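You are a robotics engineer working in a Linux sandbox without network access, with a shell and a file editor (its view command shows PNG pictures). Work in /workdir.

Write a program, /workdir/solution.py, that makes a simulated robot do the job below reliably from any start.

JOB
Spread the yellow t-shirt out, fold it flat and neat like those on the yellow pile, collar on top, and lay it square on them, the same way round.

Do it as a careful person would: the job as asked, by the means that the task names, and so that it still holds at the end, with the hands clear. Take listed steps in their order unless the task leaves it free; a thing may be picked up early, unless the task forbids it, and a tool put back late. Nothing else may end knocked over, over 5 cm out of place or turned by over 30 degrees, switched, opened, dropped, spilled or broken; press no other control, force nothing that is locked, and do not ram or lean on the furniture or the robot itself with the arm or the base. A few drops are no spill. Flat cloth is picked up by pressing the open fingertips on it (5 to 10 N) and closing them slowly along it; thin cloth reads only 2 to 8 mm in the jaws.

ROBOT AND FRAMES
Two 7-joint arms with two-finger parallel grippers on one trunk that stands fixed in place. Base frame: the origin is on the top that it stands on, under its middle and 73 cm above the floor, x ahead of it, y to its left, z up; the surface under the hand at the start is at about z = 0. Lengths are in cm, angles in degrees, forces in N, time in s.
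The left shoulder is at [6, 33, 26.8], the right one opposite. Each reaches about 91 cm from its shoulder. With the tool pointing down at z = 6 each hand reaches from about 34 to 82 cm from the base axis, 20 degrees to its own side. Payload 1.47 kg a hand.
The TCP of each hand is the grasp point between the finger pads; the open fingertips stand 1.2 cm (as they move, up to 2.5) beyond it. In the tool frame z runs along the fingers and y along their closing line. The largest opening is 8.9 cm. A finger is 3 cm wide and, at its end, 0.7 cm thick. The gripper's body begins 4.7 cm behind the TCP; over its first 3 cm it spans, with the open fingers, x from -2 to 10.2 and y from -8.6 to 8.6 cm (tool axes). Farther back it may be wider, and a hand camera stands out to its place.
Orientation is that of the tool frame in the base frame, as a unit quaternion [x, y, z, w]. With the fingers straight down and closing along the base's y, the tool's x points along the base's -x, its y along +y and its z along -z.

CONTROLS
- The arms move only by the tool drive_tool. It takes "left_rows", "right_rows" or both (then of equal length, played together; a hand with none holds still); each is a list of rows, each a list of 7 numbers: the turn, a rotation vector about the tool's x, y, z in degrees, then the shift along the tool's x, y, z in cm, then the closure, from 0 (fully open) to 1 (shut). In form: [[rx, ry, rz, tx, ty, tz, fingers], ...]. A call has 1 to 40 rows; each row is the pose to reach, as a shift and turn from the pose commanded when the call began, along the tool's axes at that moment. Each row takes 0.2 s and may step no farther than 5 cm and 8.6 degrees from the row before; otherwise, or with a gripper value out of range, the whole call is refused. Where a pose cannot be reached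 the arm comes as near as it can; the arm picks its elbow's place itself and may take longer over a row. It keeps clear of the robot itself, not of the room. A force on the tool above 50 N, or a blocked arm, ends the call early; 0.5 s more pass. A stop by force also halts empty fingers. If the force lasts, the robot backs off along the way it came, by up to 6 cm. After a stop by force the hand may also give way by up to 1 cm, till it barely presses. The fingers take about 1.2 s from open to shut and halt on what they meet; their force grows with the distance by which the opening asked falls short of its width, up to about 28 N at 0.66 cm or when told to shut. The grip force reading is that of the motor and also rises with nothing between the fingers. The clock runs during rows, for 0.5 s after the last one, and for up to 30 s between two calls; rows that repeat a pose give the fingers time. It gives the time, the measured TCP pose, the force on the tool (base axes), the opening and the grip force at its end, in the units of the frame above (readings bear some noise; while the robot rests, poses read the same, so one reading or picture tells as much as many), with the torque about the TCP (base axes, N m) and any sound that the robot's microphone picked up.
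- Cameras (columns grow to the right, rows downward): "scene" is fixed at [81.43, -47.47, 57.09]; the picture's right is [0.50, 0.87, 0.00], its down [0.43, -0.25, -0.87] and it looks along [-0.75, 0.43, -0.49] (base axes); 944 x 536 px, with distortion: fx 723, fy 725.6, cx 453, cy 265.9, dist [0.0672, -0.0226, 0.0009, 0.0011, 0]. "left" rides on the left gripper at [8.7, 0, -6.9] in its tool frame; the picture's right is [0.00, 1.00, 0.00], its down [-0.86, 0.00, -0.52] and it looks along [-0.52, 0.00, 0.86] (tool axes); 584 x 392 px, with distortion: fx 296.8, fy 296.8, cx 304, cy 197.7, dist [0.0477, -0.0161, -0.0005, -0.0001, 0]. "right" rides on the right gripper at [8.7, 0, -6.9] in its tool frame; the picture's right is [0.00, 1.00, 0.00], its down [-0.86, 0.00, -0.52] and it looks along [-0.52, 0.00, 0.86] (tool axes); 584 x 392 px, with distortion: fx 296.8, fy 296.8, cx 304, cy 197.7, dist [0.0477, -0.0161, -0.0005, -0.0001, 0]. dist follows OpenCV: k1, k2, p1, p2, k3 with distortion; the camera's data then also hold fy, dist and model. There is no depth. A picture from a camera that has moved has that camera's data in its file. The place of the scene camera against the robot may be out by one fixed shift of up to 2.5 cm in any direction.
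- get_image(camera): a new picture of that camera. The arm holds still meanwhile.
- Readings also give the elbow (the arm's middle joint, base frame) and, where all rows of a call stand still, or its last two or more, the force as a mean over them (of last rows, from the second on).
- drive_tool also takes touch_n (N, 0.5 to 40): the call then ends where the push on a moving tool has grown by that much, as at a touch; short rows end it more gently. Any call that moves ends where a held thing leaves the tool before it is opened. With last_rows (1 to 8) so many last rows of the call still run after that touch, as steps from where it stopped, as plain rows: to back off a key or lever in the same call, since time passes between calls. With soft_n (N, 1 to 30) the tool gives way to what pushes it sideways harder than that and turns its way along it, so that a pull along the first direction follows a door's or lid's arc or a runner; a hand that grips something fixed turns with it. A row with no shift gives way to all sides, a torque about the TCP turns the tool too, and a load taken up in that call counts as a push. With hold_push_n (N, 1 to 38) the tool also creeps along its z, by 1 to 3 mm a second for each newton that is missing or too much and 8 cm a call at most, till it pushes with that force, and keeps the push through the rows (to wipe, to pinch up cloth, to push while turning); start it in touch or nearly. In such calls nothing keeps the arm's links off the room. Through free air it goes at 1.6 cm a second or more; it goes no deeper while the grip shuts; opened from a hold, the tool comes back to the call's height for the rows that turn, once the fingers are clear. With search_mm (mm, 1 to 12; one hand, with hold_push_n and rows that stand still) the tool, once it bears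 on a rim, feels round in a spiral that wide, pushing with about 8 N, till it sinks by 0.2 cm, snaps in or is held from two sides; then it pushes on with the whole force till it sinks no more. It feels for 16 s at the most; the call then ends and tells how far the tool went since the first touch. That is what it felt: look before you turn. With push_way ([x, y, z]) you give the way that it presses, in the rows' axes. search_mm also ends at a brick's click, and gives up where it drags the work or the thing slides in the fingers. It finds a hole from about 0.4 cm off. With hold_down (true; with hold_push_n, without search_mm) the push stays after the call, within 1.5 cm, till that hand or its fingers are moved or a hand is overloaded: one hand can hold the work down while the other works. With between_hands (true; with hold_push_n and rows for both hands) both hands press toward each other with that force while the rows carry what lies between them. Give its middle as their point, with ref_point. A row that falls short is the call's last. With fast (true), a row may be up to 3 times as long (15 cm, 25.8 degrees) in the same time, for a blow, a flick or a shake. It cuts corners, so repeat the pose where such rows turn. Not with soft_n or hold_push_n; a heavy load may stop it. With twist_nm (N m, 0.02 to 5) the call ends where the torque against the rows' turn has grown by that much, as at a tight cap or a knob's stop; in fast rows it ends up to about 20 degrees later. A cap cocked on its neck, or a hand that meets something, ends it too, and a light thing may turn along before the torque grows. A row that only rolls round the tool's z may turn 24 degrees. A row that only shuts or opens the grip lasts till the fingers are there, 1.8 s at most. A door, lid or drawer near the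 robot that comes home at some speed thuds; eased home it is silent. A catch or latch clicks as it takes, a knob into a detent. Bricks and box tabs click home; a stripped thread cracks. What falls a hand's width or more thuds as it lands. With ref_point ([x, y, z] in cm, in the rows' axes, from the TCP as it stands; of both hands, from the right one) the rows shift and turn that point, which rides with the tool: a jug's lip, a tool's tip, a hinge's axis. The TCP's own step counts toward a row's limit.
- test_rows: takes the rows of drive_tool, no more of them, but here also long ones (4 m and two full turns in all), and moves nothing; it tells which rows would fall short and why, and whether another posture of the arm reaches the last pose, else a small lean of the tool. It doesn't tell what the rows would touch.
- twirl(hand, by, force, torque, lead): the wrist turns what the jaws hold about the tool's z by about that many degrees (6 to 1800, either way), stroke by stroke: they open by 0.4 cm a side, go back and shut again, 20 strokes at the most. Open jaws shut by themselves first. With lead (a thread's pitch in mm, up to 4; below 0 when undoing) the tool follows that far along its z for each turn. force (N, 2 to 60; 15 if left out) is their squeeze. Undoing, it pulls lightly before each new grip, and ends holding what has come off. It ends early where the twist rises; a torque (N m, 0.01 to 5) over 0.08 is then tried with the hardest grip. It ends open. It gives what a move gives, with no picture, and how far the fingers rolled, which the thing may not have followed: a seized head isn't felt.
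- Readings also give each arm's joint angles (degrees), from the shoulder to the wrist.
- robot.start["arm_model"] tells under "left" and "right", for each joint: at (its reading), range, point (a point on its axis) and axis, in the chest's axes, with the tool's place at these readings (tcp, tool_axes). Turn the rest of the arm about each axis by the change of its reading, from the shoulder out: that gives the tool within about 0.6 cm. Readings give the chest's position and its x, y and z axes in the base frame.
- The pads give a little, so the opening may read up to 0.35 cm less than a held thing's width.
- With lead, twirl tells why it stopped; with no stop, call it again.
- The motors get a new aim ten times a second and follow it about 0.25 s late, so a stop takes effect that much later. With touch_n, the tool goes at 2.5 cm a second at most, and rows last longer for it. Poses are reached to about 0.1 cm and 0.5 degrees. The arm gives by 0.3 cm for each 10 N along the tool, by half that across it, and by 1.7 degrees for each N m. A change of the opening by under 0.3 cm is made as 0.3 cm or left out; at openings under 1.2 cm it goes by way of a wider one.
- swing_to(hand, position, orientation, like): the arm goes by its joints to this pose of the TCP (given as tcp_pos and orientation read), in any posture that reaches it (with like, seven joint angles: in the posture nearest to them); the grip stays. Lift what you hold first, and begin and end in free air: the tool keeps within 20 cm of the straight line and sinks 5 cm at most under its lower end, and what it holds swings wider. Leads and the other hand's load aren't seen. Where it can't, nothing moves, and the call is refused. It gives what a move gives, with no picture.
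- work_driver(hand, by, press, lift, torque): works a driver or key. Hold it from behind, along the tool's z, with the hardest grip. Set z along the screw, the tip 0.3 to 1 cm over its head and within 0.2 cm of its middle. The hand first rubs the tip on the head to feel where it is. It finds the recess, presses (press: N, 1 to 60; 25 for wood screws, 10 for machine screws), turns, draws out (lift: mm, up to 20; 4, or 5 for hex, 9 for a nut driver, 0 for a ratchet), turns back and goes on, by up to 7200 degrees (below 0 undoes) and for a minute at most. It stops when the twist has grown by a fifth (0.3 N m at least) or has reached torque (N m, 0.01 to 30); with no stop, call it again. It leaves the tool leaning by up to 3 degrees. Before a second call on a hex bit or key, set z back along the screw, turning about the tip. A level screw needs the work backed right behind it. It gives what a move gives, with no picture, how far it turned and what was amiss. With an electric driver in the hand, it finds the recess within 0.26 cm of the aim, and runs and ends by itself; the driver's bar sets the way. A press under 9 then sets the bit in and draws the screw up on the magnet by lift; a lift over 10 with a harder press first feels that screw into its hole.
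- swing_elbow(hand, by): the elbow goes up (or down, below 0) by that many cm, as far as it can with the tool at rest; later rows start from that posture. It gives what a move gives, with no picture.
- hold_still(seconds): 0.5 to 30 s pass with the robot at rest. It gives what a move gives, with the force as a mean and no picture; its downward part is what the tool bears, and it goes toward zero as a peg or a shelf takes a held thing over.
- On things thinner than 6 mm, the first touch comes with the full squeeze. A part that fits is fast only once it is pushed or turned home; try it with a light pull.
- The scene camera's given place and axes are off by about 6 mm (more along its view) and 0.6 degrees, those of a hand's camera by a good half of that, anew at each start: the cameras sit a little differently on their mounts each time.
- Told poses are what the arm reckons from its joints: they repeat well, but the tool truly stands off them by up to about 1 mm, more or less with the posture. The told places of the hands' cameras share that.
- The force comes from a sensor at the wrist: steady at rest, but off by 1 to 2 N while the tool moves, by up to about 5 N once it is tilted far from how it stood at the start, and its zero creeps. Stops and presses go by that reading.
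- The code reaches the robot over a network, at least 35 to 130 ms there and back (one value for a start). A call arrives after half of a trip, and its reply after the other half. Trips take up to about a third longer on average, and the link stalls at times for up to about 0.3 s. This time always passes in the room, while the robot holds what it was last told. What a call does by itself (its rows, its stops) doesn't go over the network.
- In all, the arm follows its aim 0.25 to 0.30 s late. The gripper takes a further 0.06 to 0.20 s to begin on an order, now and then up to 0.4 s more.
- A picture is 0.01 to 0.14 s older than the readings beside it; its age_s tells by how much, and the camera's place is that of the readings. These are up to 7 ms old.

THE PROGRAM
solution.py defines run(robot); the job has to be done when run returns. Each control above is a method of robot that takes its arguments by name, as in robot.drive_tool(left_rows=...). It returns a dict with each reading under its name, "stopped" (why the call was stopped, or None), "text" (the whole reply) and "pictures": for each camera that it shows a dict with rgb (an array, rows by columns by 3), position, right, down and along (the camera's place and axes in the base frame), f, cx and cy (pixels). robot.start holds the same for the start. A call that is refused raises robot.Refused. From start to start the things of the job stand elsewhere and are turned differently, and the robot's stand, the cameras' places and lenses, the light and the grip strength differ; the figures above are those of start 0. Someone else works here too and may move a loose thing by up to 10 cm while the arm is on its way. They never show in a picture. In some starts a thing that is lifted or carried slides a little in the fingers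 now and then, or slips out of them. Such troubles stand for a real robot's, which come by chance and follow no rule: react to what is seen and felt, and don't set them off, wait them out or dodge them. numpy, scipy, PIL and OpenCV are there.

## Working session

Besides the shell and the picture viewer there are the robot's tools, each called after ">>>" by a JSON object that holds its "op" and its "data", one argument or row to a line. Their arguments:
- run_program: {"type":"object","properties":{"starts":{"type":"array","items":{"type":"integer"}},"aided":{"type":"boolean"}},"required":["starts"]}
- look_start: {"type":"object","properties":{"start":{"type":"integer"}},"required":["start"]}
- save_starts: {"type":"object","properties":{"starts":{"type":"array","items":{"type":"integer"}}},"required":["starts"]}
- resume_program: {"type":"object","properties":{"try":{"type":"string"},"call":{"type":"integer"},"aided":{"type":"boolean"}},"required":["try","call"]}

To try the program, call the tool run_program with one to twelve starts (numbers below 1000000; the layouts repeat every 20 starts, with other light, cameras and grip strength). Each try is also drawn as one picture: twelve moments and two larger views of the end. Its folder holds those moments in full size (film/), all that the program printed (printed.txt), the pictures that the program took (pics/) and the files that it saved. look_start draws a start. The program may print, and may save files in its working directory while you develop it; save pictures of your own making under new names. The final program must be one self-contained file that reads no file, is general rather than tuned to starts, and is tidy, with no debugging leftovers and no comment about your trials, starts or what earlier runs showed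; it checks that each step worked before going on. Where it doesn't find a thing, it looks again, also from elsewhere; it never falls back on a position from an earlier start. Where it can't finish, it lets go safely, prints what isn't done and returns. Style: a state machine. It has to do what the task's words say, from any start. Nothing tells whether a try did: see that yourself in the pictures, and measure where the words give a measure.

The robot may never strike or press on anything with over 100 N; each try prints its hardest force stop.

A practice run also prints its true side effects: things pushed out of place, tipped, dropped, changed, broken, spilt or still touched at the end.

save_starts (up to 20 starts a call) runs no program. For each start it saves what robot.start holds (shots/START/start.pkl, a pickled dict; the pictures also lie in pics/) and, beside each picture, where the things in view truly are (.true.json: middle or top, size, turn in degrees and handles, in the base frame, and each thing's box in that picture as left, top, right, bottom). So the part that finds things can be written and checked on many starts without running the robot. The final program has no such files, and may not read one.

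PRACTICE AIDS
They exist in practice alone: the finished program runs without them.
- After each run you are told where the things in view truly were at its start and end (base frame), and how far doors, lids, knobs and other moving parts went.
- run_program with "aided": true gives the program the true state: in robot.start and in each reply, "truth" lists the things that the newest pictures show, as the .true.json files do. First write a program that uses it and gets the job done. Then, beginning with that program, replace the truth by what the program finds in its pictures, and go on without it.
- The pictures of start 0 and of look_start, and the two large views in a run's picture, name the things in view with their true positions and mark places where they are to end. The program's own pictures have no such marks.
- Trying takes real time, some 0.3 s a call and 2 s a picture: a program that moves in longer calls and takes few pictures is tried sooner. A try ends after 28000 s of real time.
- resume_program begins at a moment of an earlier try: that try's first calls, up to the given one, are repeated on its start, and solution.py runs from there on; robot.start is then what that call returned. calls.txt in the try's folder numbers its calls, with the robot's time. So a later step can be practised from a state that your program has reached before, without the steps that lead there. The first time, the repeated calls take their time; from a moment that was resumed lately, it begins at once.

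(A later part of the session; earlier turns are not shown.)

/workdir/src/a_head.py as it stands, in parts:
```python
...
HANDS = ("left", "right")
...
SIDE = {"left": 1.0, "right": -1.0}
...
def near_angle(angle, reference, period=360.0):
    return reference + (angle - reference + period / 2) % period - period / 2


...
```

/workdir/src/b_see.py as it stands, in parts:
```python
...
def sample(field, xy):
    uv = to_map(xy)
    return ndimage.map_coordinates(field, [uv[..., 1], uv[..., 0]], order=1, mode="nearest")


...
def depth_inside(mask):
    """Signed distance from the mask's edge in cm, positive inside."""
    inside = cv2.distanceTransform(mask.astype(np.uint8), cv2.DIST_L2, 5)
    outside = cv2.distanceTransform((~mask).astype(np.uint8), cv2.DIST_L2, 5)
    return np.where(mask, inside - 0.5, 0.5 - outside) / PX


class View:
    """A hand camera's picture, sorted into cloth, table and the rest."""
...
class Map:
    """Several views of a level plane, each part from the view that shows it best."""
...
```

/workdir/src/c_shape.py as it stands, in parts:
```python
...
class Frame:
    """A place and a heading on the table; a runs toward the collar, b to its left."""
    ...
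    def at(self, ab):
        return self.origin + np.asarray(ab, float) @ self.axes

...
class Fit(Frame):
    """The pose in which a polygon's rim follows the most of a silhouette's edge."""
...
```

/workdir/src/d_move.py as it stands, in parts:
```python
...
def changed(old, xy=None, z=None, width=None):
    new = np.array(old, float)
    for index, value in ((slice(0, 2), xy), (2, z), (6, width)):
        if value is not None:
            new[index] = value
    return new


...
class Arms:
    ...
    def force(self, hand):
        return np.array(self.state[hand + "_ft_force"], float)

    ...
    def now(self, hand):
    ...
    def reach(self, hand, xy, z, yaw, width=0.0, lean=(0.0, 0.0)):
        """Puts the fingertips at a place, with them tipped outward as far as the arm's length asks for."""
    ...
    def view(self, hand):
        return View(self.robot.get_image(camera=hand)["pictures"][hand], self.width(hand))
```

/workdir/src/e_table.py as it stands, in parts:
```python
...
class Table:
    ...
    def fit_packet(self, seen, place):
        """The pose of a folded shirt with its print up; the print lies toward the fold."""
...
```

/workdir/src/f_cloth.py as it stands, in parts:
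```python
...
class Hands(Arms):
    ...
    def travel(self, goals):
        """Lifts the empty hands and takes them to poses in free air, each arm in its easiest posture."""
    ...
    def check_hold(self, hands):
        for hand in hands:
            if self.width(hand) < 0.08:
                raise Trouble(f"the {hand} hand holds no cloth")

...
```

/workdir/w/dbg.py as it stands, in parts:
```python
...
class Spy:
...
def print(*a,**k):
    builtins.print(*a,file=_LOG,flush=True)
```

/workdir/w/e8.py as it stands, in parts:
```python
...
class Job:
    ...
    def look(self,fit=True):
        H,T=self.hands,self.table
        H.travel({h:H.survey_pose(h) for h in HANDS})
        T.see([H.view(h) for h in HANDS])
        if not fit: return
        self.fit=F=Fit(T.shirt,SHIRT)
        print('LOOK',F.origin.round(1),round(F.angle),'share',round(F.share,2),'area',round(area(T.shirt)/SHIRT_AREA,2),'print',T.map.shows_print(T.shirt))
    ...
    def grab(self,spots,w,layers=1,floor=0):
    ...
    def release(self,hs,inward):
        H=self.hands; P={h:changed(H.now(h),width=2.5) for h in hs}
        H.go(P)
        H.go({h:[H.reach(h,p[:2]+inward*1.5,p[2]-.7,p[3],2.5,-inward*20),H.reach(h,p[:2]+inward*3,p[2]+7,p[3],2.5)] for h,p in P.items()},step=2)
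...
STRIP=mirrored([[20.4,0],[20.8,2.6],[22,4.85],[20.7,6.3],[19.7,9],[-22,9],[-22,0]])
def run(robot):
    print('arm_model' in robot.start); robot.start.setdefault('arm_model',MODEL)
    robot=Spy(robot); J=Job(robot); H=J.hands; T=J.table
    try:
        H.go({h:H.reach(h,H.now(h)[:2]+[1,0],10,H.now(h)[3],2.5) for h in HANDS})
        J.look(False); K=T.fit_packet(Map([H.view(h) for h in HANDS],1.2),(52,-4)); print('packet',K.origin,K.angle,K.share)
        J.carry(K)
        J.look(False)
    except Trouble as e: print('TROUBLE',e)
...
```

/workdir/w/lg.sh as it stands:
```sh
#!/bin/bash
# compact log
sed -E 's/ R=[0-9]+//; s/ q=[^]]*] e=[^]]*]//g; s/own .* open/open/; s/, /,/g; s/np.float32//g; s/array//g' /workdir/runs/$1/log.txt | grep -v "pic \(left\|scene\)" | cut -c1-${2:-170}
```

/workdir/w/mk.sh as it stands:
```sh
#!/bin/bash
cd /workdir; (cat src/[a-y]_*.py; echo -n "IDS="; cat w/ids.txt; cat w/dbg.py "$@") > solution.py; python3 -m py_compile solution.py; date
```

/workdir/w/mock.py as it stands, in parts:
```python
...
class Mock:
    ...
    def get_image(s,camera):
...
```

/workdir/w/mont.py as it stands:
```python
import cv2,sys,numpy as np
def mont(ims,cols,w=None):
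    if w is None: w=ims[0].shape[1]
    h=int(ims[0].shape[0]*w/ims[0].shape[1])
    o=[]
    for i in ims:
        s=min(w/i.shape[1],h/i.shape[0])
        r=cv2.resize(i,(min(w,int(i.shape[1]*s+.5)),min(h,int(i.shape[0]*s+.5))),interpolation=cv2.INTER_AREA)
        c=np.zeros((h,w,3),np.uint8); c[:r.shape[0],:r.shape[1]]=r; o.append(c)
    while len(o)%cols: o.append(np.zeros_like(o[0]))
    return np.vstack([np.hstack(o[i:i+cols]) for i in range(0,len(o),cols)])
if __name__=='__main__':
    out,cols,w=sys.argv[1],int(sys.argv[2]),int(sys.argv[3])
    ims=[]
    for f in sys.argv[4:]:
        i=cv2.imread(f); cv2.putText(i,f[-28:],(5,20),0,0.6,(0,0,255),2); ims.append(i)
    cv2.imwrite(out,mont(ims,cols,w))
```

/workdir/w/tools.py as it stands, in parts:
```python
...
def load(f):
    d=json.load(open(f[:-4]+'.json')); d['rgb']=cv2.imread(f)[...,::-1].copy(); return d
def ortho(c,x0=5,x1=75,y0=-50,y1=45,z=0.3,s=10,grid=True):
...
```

View /workdir/w/m.png

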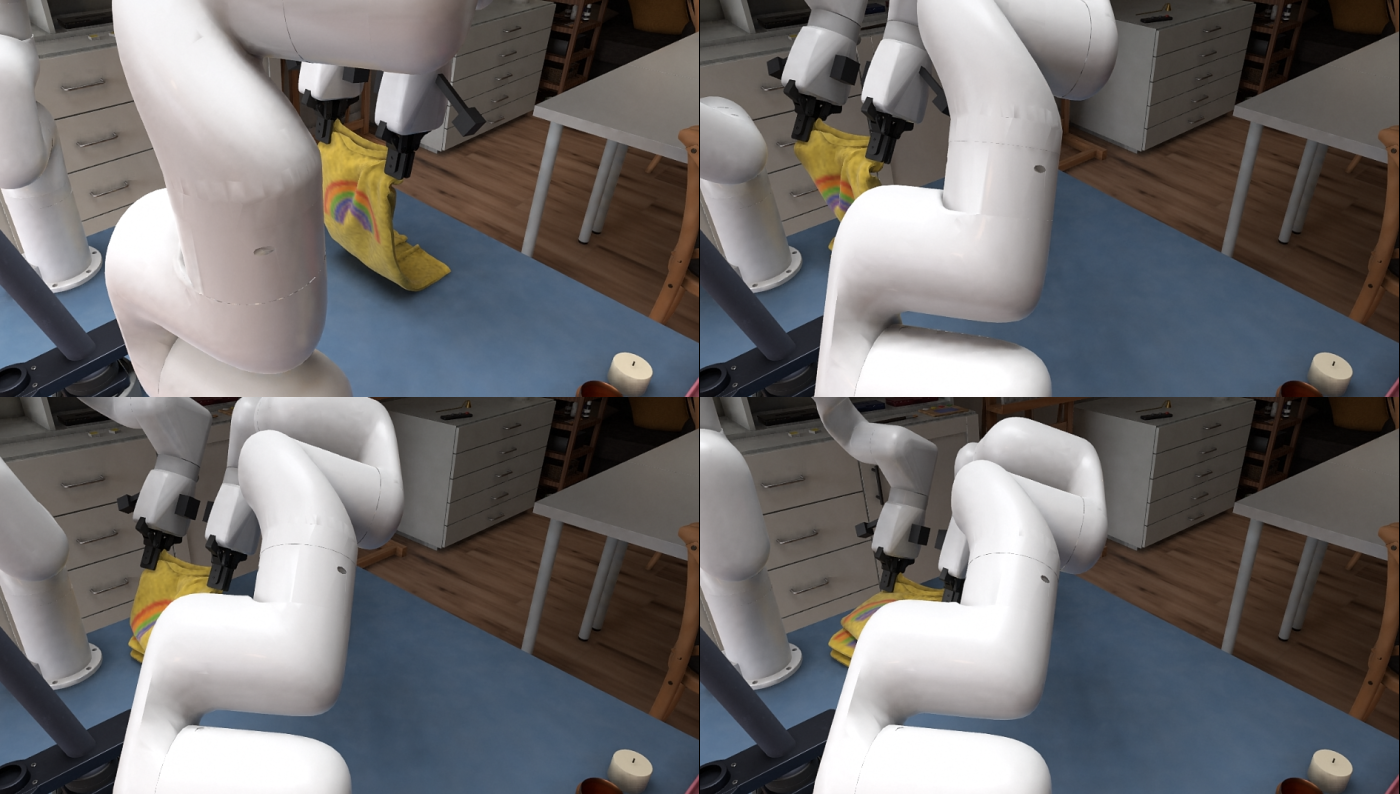

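```bash
cd /workdir && python3 - <<'E'
s=open('w/e8.py').read()
i=s.index('def run(robot):'); j=s.index('MODEL=')
new='''def edge_along(mask,F,b,sign=1):
    a=np.arange(0,30,.1)*sign; d=sample(depth_inside(mask),F.at(np.c_[a,a*0+b])); return a[np.nonzero(d>0)[0].max()]
def run(robot):
    robot=Spy(robot); J=Job(robot); H=J.hands; T=J.table
    try:
        J.look(False); F=Fit(T.shirt,STRIP,range(160,201,4)); P=T.pile; print('strip',F.origin,F.angle,F.share,'pile',P.origin,P.angle)
        B=7.0
        A={h:edge_along(T.shirt,F,-SIDE[h]*B) for h in HANDS}; hem=edge_along(T.shirt,F,0,-1); print(A,hem)
        a0=np.mean(list(A.values()))-1.0; L=a0-hem
        J.grab({h:(F.at([A[h]-1.0,-SIDE[h]*B]),near_angle(F.angle-180,0)+90*SIDE[h]) for h in HANDS},4.0,layers=2)
        G=Frame(F.origin,F.angle-180)
        def pair(f,a,z,lean): return {h:H.reach(h,f.at([a,B*SIDE[h]]),z,f.angle+90*SIDE[h],0,-f.axes[0]*lean) for h in HANDS}
        def go(L,pause=1,**k): H.go({h:[p[h] for p in L]+[pause] for h in HANDS},**k)
        def pics(): [robot.get_image(camera=c) for c in ('scene','left','right')]
        go([pair(G,-a0+2,6,0),pair(G,2,30,0),pair(G,4,L+7,0)],step=3); H.check_hold(HANDS); pics()
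        top=4.3
        go([pair(P,8,top+L+2.5,10)],4,step=2.5); pics()
        go([pair(P,8,top+L-.5,10),pair(P,2,top+L-7.5,20)],step=1.2); pics()
        go([pair(P,-10,top+L-20,35)],step=1.5); pics()
        go([pair(P,-7,top+19.5,35),pair(P,0,top+14,35),pair(P,6,top+7,35),pair(P,8.6,top+2.4,35)],step=1.5); pics()
        J.release(HANDS,P.axes[0])
        J.look(False)
    except Trouble as e: print('TROUBLE',e)
'''
open('w/e9.py','w').write(s[:i]+new)
E
w/mk.sh w/e9.py
```

```text
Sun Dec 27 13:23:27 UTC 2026
```

>>> {"op": "resume_program", "data": {
  "try": "013_start2",
  "call": 82,
  "aided": true
}}

```text
start 2: the program ran to its end; ended at 248 s after 40 calls; force stops 0; side effects: none; picture: runs/017_start2/film.png
truly, at the start (base frame, cm): yellow t-shirt middle [34.2, -12.3, 2.8], its own corners (two of the hem, then the upper outer ends) [[30.3, -15.7, 0.2], [31.8, -9.7, 0.2], [27.8, -8.0, 1.0], [36.2, -18.9, 0.1]], the middle of its top edge [39.9, -9.8, 1.5], 20% lying open; candle tin lid middle [38.0, -44.0, 0.7], turned -90.0 degrees; gift candle tin middle [47.0, -44.0, 2.3], turned -90.0 degrees; gift candle middle [56.0, -44.0, 1.8], turned -90.0 degrees; folded yellow t-shirt middle [28.5, 24.1, 3.1], turned -69.0 degrees; folded yellow t-shirt middle [28.7, 23.4, 1.0], turned -72.0 degrees
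truly, at the end (base frame, cm): yellow t-shirt middle [26.9, 24.1, 5.9], its own corners (two of the hem, then the upper outer ends) [[33.7, 29.4, 4.4], [36.5, 25.4, 4.3], [26.2, 12.8, 1.8], [15.6, 33.6, 0.1]], the middle of its top edge [37.2, 28.9, 6.6], 28% lying open
```

```bash
cd /workdir; w/lg.sh 017_start2 170; python3 - <<'E'
import sys; sys.path.insert(0,'w')
from tools import *
fs=sorted(glob.glob('runs/017_start2/pics/*.png'))[-21:]
print([os.path.basename(f) for f in fs])
ims=[cv2.resize(cv2.imread(f),(584,392)) for f in fs[-17:-2]]
cv2.imwrite('w/m.png',mont(ims,3,480))
E
```

```text
  #1 drive2 t=186.8 |l [24.88,-3.72,9.34] F[-0.1,-0.1,0.3] w0.0 |r [54.81,-3.96,11.4] F[0.6,-0.1,0.2] w0.0 left hand out of reach,approached as far as the arm can: row 1 
  #2 swing0 t=191.9 |l [27.14,25.99,55.58] F[-0.2,0.1,0.1] w0.0 |r [54.84,-4.0,11.38] F[0.5,0.1,0.1] w0.0
  #3 swing0 t=194.3 |l [27.14,25.98,55.57] F[-0.1,0.0,0.3] w0.0 |r [27.15,-8.04,55.61] F[0.3,-0.8,0.2] w0.0
  #4 drive1 t=195.6 |l [27.11,26.03,55.6] F[0.0,0.1,-0.1] w7.79 |r [27.06,-7.96,55.59] F[0.4,-0.5,0.2] w8.23
  #6 pic right open 0.48 top 3.4
strip [40.73051912 -3.89742407] 179.05100410969084 0.8629032258064516 pile [28.03414786 24.28873175] 21.74905625911495
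{'left': np.float64(21.400000000000002),'right': np.float64(20.400000000000002)} -22.1
  #7 swing0 t=203.8 |l [20.43,3.45,12.36] F[-0.1,0.2,0.4] w8.87 |r [27.06,-7.96,55.59] F[0.6,-0.4,0.2] w8.84
  #8 swing0 t=206.3 |l [20.46,3.43,12.4] F[0.0,0.2,0.4] w8.87 |r [21.2,-10.64,12.31] F[0.2,-0.1,0.2] w8.84
  #9 drive1 t=207.6 |l [20.47,3.43,12.39] F[0.0,0.2,0.3] w4.01 |r [21.27,-10.53,12.44] F[0.5,-0.1,0.2] w4.01
  #10 drive4 t=209.0 |l [20.49,3.4,2.73] F[0.2,0.0,6.8] w4.05 |r [21.29,-10.5,2.74] F[0.9,-1.6,6.5] w4.05
  #11 drive1 t=210.6 |l [20.62,3.3,2.8] F[1.4,-0.5,7.4] w0.2 |r [21.4,-10.31,2.85] F[1.6,-0.1,9.4] w0.2
  #13 pic right open 0.48 top 3.4
  #14 drive22 t=215.8 |l [44.61,3.02,51.04] F[-0.1,-0.3,-0.3] w0.2 |r [44.8,-11.12,50.89] F[0.4,0.1,0.1] w0.2
  #17 pic right open 0.1 top 49.7
  #18 drive18 t=220.4 |l [33.28,33.93,51.18] F[0.0,-0.5,0.1] w0.2 |r [37.72,19.79,50.99] F[-0.1,0.1,0.2] w0.2
  #21 pic right open 0.1 top 50.1
  #22 drive12 t=223.7 |l [28.05,31.84,41.05] F[0.0,-0.3,0.0] w0.2 |r [32.92,18.11,41.17] F[0.1,0.6,0.1] w0.2
  #25 pic right open 0.13 top 40.1
  #26 drive13 t=227.4 |l [17.4,27.58,28.37] F[0.0,-0.4,0.1] w0.2 |r [22.6,14.64,28.22] F[0.6,0.4,-0.1] w0.2
  #29 pic right open 0.24 top 27.5
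  #30 drive21 t=232.5 |l [34.7,34.54,8.6] F[-0.3,-0.4,0.2] w0.2 |r [39.68,21.08,9.07] F[0.0,0.5,0.0] w0.2
  #33 pic right open 0.27 top 10.4
  #34 drive1 t=234.2 |l [34.69,34.53,8.61] F[-0.1,-0.2,0.3] w2.48 |r [39.67,21.08,9.07] F[0.2,0.4,0.1] w2.48
  #35 drive6 t=236.0 |l [37.42,35.65,18.12] F[-0.2,0.0,0.2] w2.48 |r [42.49,22.2,18.43] F[0.1,0.1,0.0] w2.48
  #36 swing0 t=244.3 |l [27.13,26.02,55.61] F[-0.3,-0.1,0.3] w2.48 |r [42.48,22.19,18.54] F[0.3,-0.2,0.2] w2.48
  #37 swing0 t=246.8 |l [27.13,26.01,55.6] F[-0.1,-0.1,0.2] w2.48 |r [27.11,-8.06,55.58] F[0.3,-0.4,0.1] w2.48
  #38 drive1 t=248.1 |l [27.07,25.95,55.58] F[-0.3,0.0,0.3] w8.87 |r [27.14,-7.93,55.59] F[0.4,-0.5,0.4] w8.87
  #40 pic right open 0.28 top 10.4
TROUBLE the t-shirt is not in view
['114_left.png', '115_right.png', '122_left.png', '123_right.png', '125_scene.png', '126_left.png', '127_right.png', '129_scene.png', '130_left.png', '131_right.png', '133_scene.png', '134_left.png', '135_right.png', '137_scene.png', '138_left.png', '139_right.png', '141_scene.png', '142_left.png', '143_right.png', '150_left.png', '151_right.png']
```

View /workdir/w/m.png

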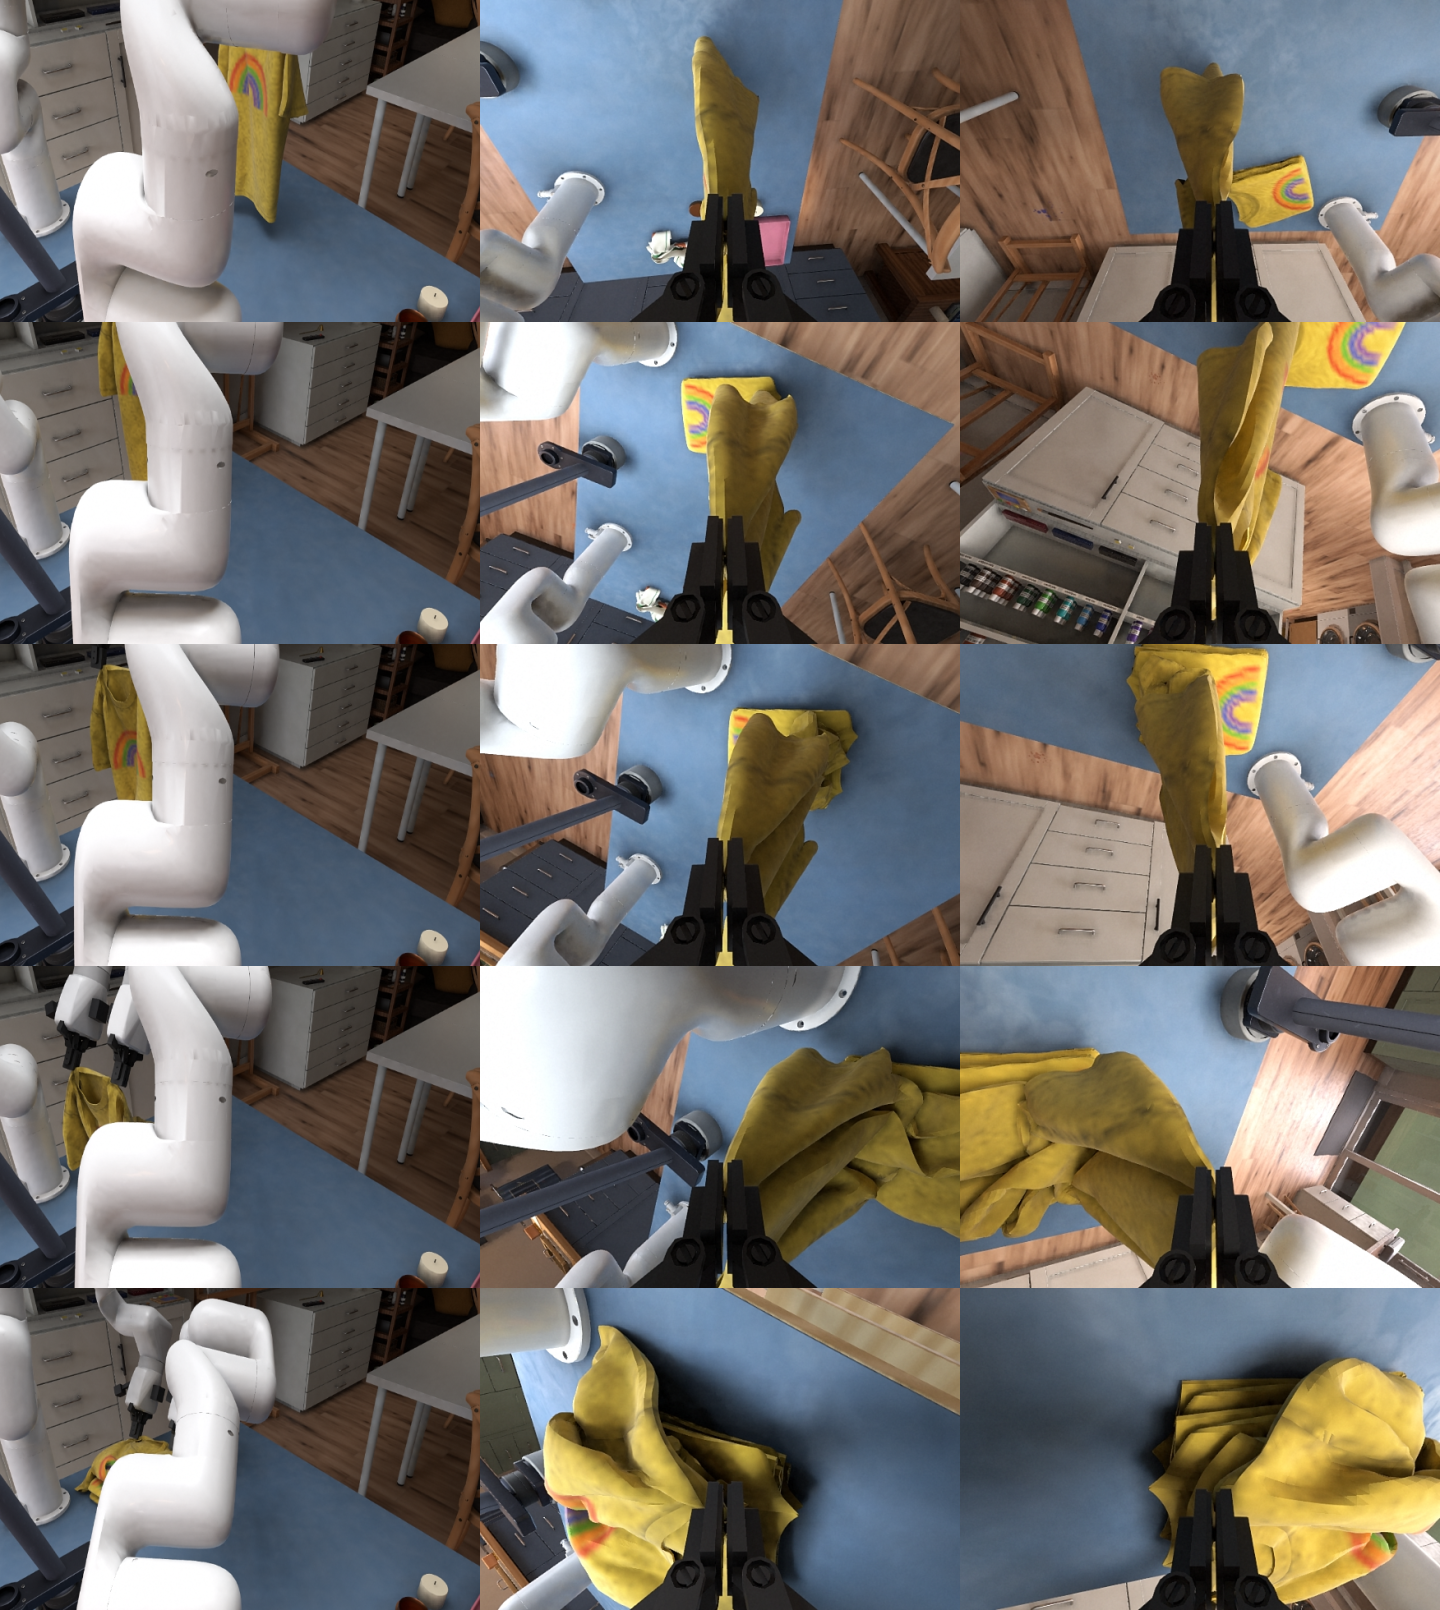

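View /workdir/runs/017_start2/film.png

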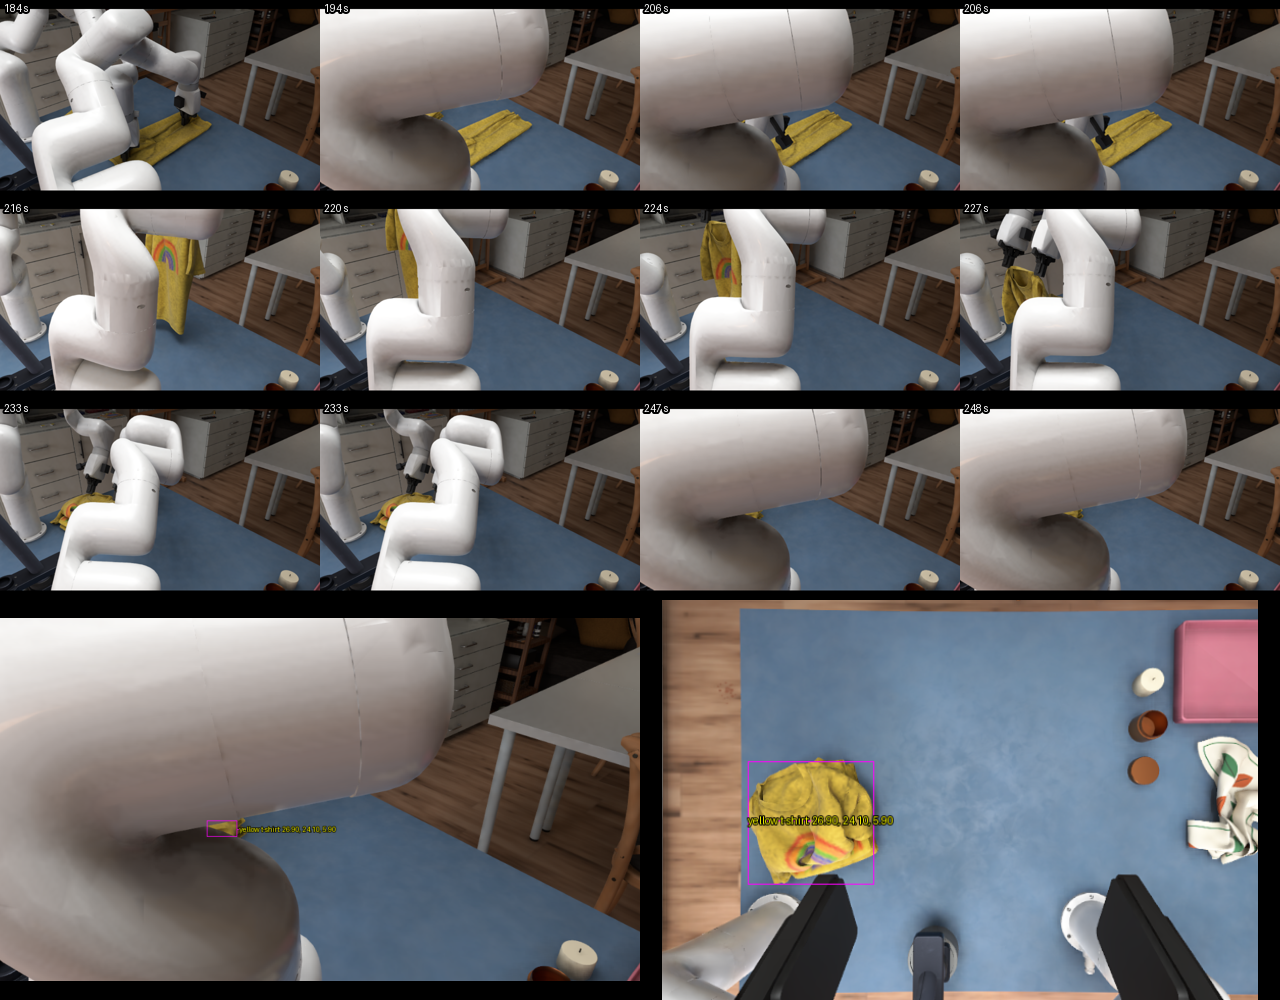

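```bash
cd /workdir && python3 - <<'E'
s=open('w/e9.py').read()
i=s.index('def run(robot):')
new='''def run(robot):
    robot=Spy(robot); J=Job(robot); H=J.hands; T=J.table
    def go(L,pause=1,**k): H.go({h:[p[h] for p in L]+[pause]*bool(pause) for h in HANDS},**k)
    def pics(cs=('left','right')): [robot.get_image(camera=c) for c in cs]
    def pair(f,a,z,lean,w=0,B=7.2): return {h:H.reach(h,f.at([a,B*SIDE[h]]),z,f.angle+90*SIDE[h],w,-f.axes[0]*lean) for h in HANDS}
    def sweep(f,a,z,lean):
        go([pair(f,a,z+.5,lean,3.0)],0); pics()
        go([pair(f,a+.5,z+.2,0,3.0),pair(f,a+6,z,0,3.0),pair(f,a+7,z+8,0,3.0)],0,step=1.5)
    try:
        J.look(False); F=Fit(T.shirt,STRIP,range(160,201,4)); P=T.pile; print('strip',F.origin,F.angle,F.share,'pile',P.origin,P.angle)
        B=7.2
        A={h:edge_along(T.shirt,F,-SIDE[h]*B) for h in HANDS}; hem=edge_along(T.shirt,F,0,-1); print(A,hem)
        a0=np.mean(list(A.values()))-1.8
        J.grab({h:(F.at([A[h]-1.8,-SIDE[h]*B]),near_angle(F.angle-180,0)+90*SIDE[h]) for h in HANDS},4.2,layers=2)
        G=Frame(F.origin,F.angle-180); a1=-hem-3.7; d=a1+a0
        L=[pair(G,-a0+d*(1-np.cos(np.pi*u))/2,.36*d*np.sin(np.pi*u)+2*u,25*max(0,2*u-1)) for u in np.linspace(0,1,11)[1:]]
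        go(L,step=3); pics()
        sweep(G,a1,1.4,25)
        J.look(False); M=Map([H.view(h) for h in HANDS],1.2); K=T.fit_packet(M,(52,-4)); print('packet',K.origin,K.angle,K.share)
        E={h:edge_along(K.mask,K,SIDE[h]*6.8) for h in HANDS}; print(E)
        w=4.5; tilt=11
        down={h:pair(K,E[h]+.6-w/2,.25,tilt,w,6.8)[h] for h in HANDS}
        H.travel({h:changed(p,z=11) for h,p in down.items()})
        H.go({h:[changed(p,z=p[2]+2),p,1] for h,p in down.items()})
        for _ in range(3):
            e={h:H.force(h)[2]-11 for h in down}
            if max(map(abs,e.values()))<3: break
            H.go({h:[changed(H.now(h),z=H.now(h)[2]+np.clip(x/33,-.35,.8)),1] for h,x in e.items()})
        print([H.state[h+'_wrist_torque'] for h in HANDS]); pics()
        H.go({h:changed(H.now(h),width=0.0) for h in down}); pics()
        B=6.8; a=np.mean(list(E.values()))-1.7
        go([pair(K,a-1.5,6,tilt,0,B),pair(K,-3,16,10,0,B),pair(K,-7,25,10,0,B)],step=2.5); pics(('left','right','scene')); H.check_hold(HANDS)
        go([pair(P,-7,26,30,0,B),pair(P,-10,24,35,0,B)],3,step=2.5); pics()
        go([pair(P,-10,21.5,35,0,B),pair(P,-2,14.5,35,0,B)],step=1.5); pics()
        go([pair(P,a-1.7,6.5,30,0,B)],step=1.5); pics()
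        sweep(P,a-1.7,5.8,30)
        J.look(False)
    except Trouble as e: print('TROUBLE',e)
'''
open('w/e10.py','w').write(s[:i]+new)
E
w/mk.sh w/e10.py
```

```text
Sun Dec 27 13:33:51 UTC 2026
```

>>> {"op": "resume_program", "data": {
  "try": "013_start2",
  "call": 82,
  "aided": true
}}

```text
start 2: the program ran to its end; ended at 215 s after 13 calls; force stops 0; side effects: print tee is still touched; picture: runs/018_start2/film.png
truly, at the start (base frame, cm): yellow t-shirt middle [34.2, -12.3, 2.8], its own corners (two of the hem, then the upper outer ends) [[30.3, -15.7, 0.2], [31.8, -9.7, 0.2], [27.8, -8.0, 1.0], [36.2, -18.9, 0.1]], the middle of its top edge [39.9, -9.8, 1.5], 20% lying open; candle tin lid middle [38.0, -44.0, 0.7], turned -90.0 degrees; gift candle tin middle [47.0, -44.0, 2.3], turned -90.0 degrees; gift candle middle [56.0, -44.0, 1.8], turned -90.0 degrees; folded yellow t-shirt middle [28.5, 24.1, 3.1], turned -69.0 degrees; folded yellow t-shirt middle [28.7, 23.4, 1.0], turned -72.0 degrees
truly, at the end (base frame, cm): yellow t-shirt middle [39.0, -3.7, 0.7], its own corners (two of the hem, then the upper outer ends) [[61.5, -1.8, 1.5], [60.7, -5.8, 2.2], [28.3, -1.5, 1.5], [29.8, 0.2, 3.2]], the middle of its top edge [20.8, -2.9, 1.5], 48% lying open; folded yellow t-shirt middle [28.7, 23.4, 1.0], turned -72.0 degrees; folded yellow t-shirt middle [28.5, 24.1, 3.1], turned -69.0 degrees; gift candle tin middle [47.0, -44.0, 2.3], turned -90.0 degrees
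```

```bash
cd /workdir; w/lg.sh 018_start2 150; cat > w/p.py <<'E'
from tools import *
# usage: p.py RUN_start COLS W  n1 n2 ... (picture numbers, or a-b ranges; optional :cam filter)
run=sys.argv[1]; fs=sorted(glob.glob(f'/workdir/runs/{run}/pics/*.png')); ims=[]
for a in sys.argv[4:]:
    a,_,cam=a.partition(':'); lo,_,hi=a.partition('-'); hi=hi or lo
    for f in fs:
        b=os.path.basename(f)
        if int(lo)<=int(b.split('_')[0])<=int(hi) and cam in b:
            im=cv2.resize(cv2.imread(f),(584,392)); cv2.putText(im,b,(5,20),0,.7,(0,0,255),2); ims.append(im)
cv2.imwrite('/workdir/w/m.png',mont(ims,int(sys.argv[2]),int(sys.argv[3])))
E
ls runs/018_start2/pics | grep png | tail -32 | tr '\n' ' '
```

```text
  #1 drive2 t=186.8 |l [24.83,-3.77,9.3] F[0.1,0.2,0.0] w0.0 |r [54.81,-3.96,11.43] F[0.6,-0.1,0.2] w0.0 left hand out of reach,approached as far as t
  #2 swing0 t=191.9 |l [27.11,25.99,55.58] F[-0.2,0.0,0.2] w0.0 |r [54.83,-3.97,11.42] F[0.5,0.0,0.1] w0.0
  #3 swing0 t=194.3 |l [27.12,25.99,55.57] F[0.0,0.1,0.2] w0.0 |r [27.1,-8.02,55.65] F[0.4,-0.8,0.3] w0.0
  #4 drive1 t=195.7 |l [27.1,26.0,55.62] F[-0.1,-0.1,-0.1] w7.96 |r [27.13,-7.99,55.53] F[0.4,-0.4,0.3] w8.4
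  #6 pic right open 0.48 top 3.4
strip [40.65859267 -4.35441058] 176.04974407850426 0.8709677419354839 pile [28.03356596 24.34251491] 21.53368224734413
{'left': np.float64(21.200000000000003),'right': np.float64(20.1)} -22.0
  #7 swing0 t=203.9 |l [21.81,4.16,12.31] F[-0.2,-0.1,0.1] w8.87 |r [27.13,-8.0,55.53] F[0.5,-0.5,0.3] w8.84
  #8 swing0 t=206.4 |l [21.84,4.15,12.35] F[0.1,-0.2,0.2] w8.87 |r [21.88,-10.29,12.3] F[0.1,-0.1,0.3] w8.84
  #9 drive1 t=207.8 |l [21.78,4.24,12.33] F[-0.1,-0.3,0.5] w4.22 |r [21.95,-10.27,12.42] F[0.3,-0.2,0.2] w4.22
  #10 drive4 t=209.2 |l [21.91,4.01,2.8] F[0.3,0.2,5.9] w4.25 |r [22.01,-10.12,2.74] F[0.7,-1.2,6.8] w4.25
  #11 drive1 t=214.8 |l [22.0,3.83,2.86] F[2.0,-0.2,8.1] w0.0 |r [22.08,-10.06,2.88] F[1.7,-1.1,9.4] w0.65
  #13 pic right open 0.48 top 3.4
TROUBLE the left hand holds no cloth
114_left.png 115_right.png 122_left.png 123_right.png 
```

```bash
cd /workdir && python3 - <<'E'
import sys; sys.path.insert(0,'w')
from tools import *
ims=[cv2.imread(f'runs/{r}_start2/pics/{n}.png') for r in ('017','018') for n in ('122_left','123_right')]
o=ortho(View(load('runs/018_start2/pics/115_right.png')),14,66,-20,12,0.6,15)
a=mont(ims,2,584); a=np.hstack([a,cv2.resize(o,(int(o.shape[1]*a.shape[0]/o.shape[0]),a.shape[0]))])
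cv2.imwrite('w/m.png',a)
E
grep "#11" runs/018_start2/log.txt
```

```text
  #11 drive1 t=214.8 R=130 |l [22.0, 3.83, 2.86] F[2.0, -0.2, 8.1] w0.0 q=[43, 0, 18, 158, -1, 22, 148] e=[8, 28, 56] |r [22.08, -10.06, 2.88] F[1.7, -1.1, 9.4] w0.65 q=[38, -10, 19, 168, 8, 21, 144] e=[5, -32, 56]
```

View /workdir/w/m.png

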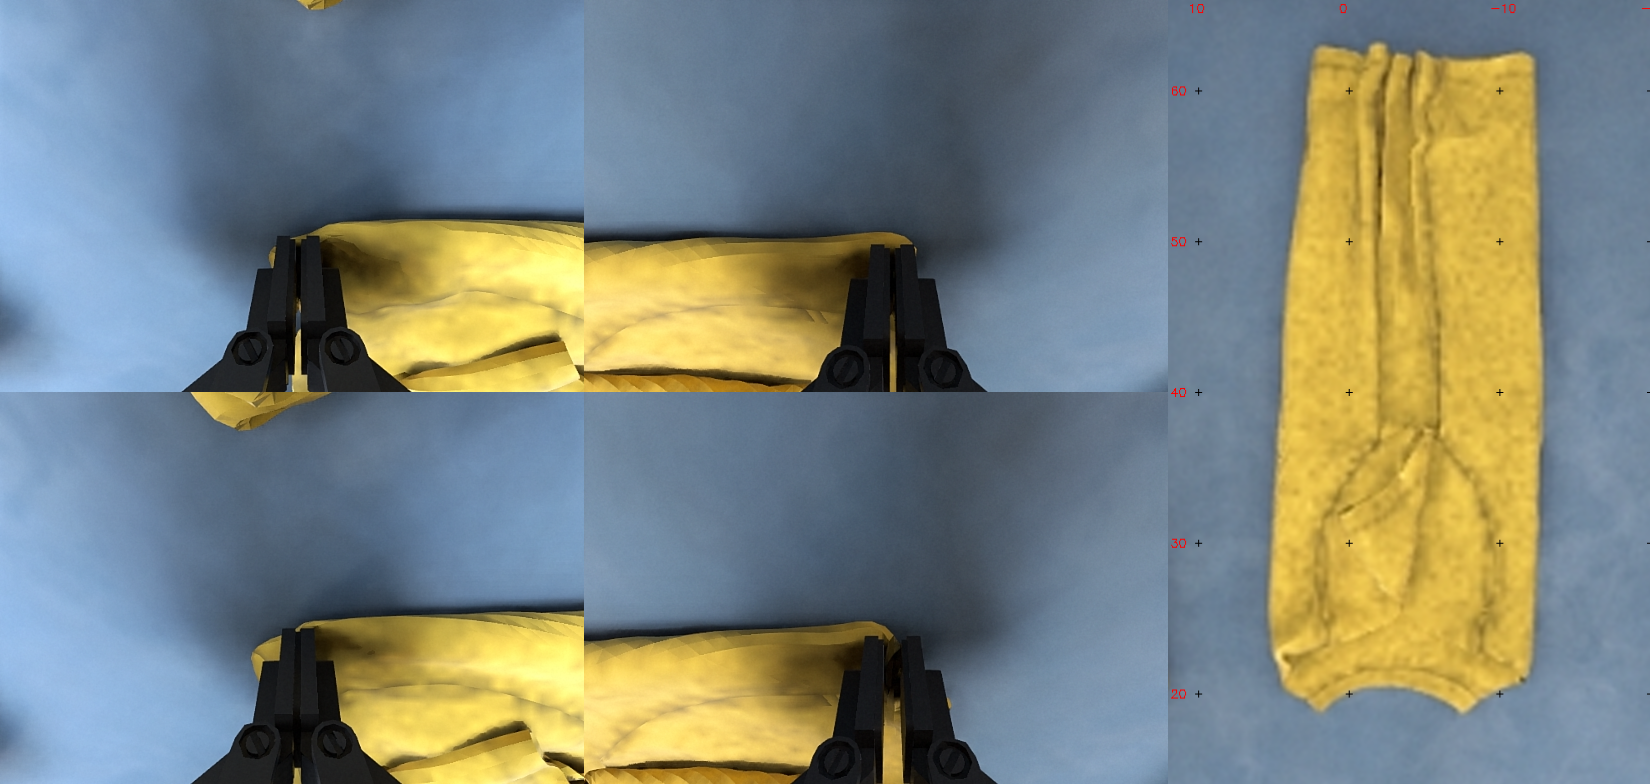

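```bash
cd /workdir && python3 - <<'E'
import re,glob,numpy as np
td=lambda w:np.sqrt(5.5**2-(w/2-.89)**2)-3
for f in sorted(glob.glob('runs/0*/log.txt')):
    if f<'runs/008': continue
    prev=None; out=[]
    for l in open(f):
        m=re.findall(r'\|([lr]) \[([^]]*)\] F\[([^]]*)\] w([\d.]+)',l)
        if not m: continue
        cur={h:(eval(p),eval(F),float(w)) for h,p,F,w in m}; t=float(re.search(r't=([\d.]+)',l).group(1))
        if prev:
            for h in cur:
                p,F,w=prev[h]; q,G,v=cur[h]
                if w>2 and v<1.6 and F[2]>2: out.append(f'{h}:z{p[2]-td(w):.2f},F{F[2]:.0f}>{G[2]:.0f},w{v:.2f}')
        prev=cur; pt=t
    print(f[5:-8],*out)
E
grep -h "#12\|#11 " runs/016_start2/log.txt | cut -c1-400
```

```text
008_start0 r:z0.20,F8>11,w0.61 l:z0.38,F7>8,w0.67
008_start1 l:z0.56,F12>14,w0.67
008_start10 l:z0.42,F8>13,w0.80
008_start14 r:z0.49,F12>15,w0.69 l:z0.42,F9>11,w0.43
008_start15 l:z0.30,F8>9,w0.76
008_start2 r:z0.43,F12>13,w0.71 l:z0.21,F3>3,w0.48 l:z0.10,F2>5,w0.61 r:z0.26,F6>6,w0.51
008_start3 l:z0.40,F8>10,w0.76 r:z0.47,F6>8,w0.64
008_start4 r:z0.19,F5>6,w0.48
008_start5
008_start8 r:z0.48,F11>10,w0.68
009_start0 r:z0.23,F3>4,w0.61 l:z0.33,F9>10,w0.43 r:z0.25,F7>8,w0.35 l:z0.21,F4>5,w0.35 r:z0.24,F8>10,w0.35
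009_start1 r:z0.38,F8>9,w0.60 l:z0.30,F6>6,w0.24 r:z0.36,F11>11,w0.43 l:z0.14,F4>5,w0.36 r:z0.44,F10>11,w0.60
009_start11 r:z0.16,F5>5,w0.40 l:z0.26,F4>6,w0.56 r:z0.29,F5>7,w0.53 l:z0.22,F3>3,w0.47 r:z0.23,F6>7,w0.37 l:z0.22,F6>6,w0.59 r:z0.22,F8>8,w0.47
009_start14 r:z0.35,F5>6,w0.48 l:z0.40,F9>11,w0.56 r:z0.19,F3>5,w0.52 l:z0.24,F6>6,w0.43 r:z0.25,F7>7,w0.41
009_start2 r:z0.54,F7>9,w0.61 l:z0.29,F6>7,w0.24 r:z0.28,F5>6,w0.44 l:z-0.03,F3>6,w0.44 r:z0.22,F7>7,w0.31
009_start3 r:z0.45,F9>11,w0.68 l:z0.36,F8>8,w0.36 r:z0.36,F7>9,w0.48 l:z0.02,F2>3,w0.00 r:z0.25,F7>8,w0.36
009_start4 r:z0.21,F5>6,w0.52 l:z0.29,F7>8,w0.40 r:z0.26,F7>6,w0.36 l:z0.02,F2>3,w0.40 r:z0.25,F7>6,w0.32
009_start5 r:z0.29,F4>6,w0.32 l:z0.27,F6>9,w0.72 r:z0.21,F5>6,w0.47 l:z0.35,F7>8,w0.68 r:z0.24,F8>8,w0.43
010_start2 l:z0.10,F6>2,w0.27 r:z0.02,F6>0,w0.00
011_start11
012_start2 l:z0.17,F6>7,w0.41 r:z0.23,F7>8,w0.51 l:z0.22,F5>4,w0.41 r:z0.26,F7>9,w0.37
013_start2 l:z0.22,F6>8,w0.31 r:z0.20,F7>9,w0.41 l:z0.15,F4>5,w0.41 r:z0.26,F7>7,w0.31
014_start14
014_start15
014_start2
014_start4
015_start2 l:z0.33,F6>7,w0.37 r:z0.37,F7>7,w0.44
016_start2 l:z0.85,F7>7,w0.71 r:z0.85,F7>7,w0.65
017_start2 l:z0.35,F7>7,w0.20 r:z0.36,F6>9,w0.20
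018_start2 l:z0.44,F6>8,w0.00 r:z0.38,F7>9,w0.65
  #11 drive1 t=248.1 R=262 |l [58.57, 3.54, 12.38] F[-0.1, -0.1, 0.4] w4.05 q=[22, 32, 9, 91, -6, 58, 124] e=[24, 25, 49] |r [58.88, -11.5, 12.41] F[0.3, -0.1, 0.3] w4.05 q=[12, 26, 12, 101, -6, 54, 115] e=[23, -28, 51]
  #12 drive4 t=250.7 R=291 |l [58.73, 3.49, 3.23] F[-0.9, 0.5, 7.2] w4.08 q=[21, 40, 9, 95, -8, 46, 126] e=[27, 24, 46] |r [59.07, -11.32, 3.26] F[-0.2, 0.0, 7.2] w3.81 q=[13, 35, 10, 104, -8, 42, 116] e=[26, -27, 48]
```

```bash
cd /workdir && python3 - <<'E'
s=open('w/e10.py').read()
old=s[s.index("        J.grab({h:(F.at([A[h]-1.8"):s.index("        G=Frame(F.origin,F.angle-180)")]
new='''        G=Frame(F.origin,F.angle-180)
        press({h:pair(G,1.8-A[h],.1,-5,4.2)[h] for h in HANDS},8); H.check_hold(HANDS)
'''
s=s.replace(old,new)
old=s[s.index("        H.travel({h:changed(p,z=11) for h,p in down.items()})"):s.index("        B=6.8; a=np.mean")]
s=s.replace(old,"        press(down,11)\n")
s=s.replace("    try:\n        J.look(False); F=Fit(T.shirt,STRIP","""    def press(down,force):
        H.travel({h:changed(p,z=11) for h,p in down.items()}); print([H.state[h+'_wrist_torque'] for h in HANDS])
        H.go({h:[changed(p,z=p[2]+2),p,1] for h,p in down.items()})
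        for _ in range(3):
            print([H.state[h+'_wrist_torque'] for h in HANDS]); e={h:H.force(h)[2]-force for h in down}
            if max(map(abs,e.values()))<3: break
            H.go({h:[changed(H.now(h),z=H.now(h)[2]+np.clip(x/33,-.35,.8)),1] for h,x in e.items()})
        pics()
        H.go({h:changed(H.now(h),width=0.0) for h in down}); pics()
    try:
        J.look(False); F=Fit(T.shirt,STRIP""")
open('w/e10.py','w').write(s)
E
w/mk.sh w/e10.py
```

```text
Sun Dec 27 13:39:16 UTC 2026
```

>>> {"op": "resume_program", "data": {
  "try": "013_start2",
  "call": 82,
  "aided": true
}}

```text
start 2: the program ran to its end; ended at 281 s after 63 calls; force stops 0; side effects: none; picture: runs/019_start2/film.png
truly, at the start (base frame, cm): yellow t-shirt middle [34.2, -12.3, 2.8], its own corners (two of the hem, then the upper outer ends) [[30.3, -15.7, 0.2], [31.8, -9.7, 0.2], [27.8, -8.0, 1.0], [36.2, -18.9, 0.1]], the middle of its top edge [39.9, -9.8, 1.5], 20% lying open; candle tin lid middle [38.0, -44.0, 0.7], turned -90.0 degrees; gift candle tin middle [47.0, -44.0, 2.3], turned -90.0 degrees; gift candle middle [56.0, -44.0, 1.8], turned -90.0 degrees; folded yellow t-shirt middle [28.5, 24.1, 3.1], turned -69.0 degrees; folded yellow t-shirt middle [28.7, 23.4, 1.0], turned -72.0 degrees
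truly, at the end (base frame, cm): yellow t-shirt middle [27.4, 24.8, 5.6], its own corners (two of the hem, then the upper outer ends) [[35.2, 29.2, 4.8], [36.0, 25.4, 5.3], [29.1, 27.3, 4.6], [18.6, 29.6, 5.3]], the middle of its top edge [36.8, 28.4, 4.3], 27% lying open
```

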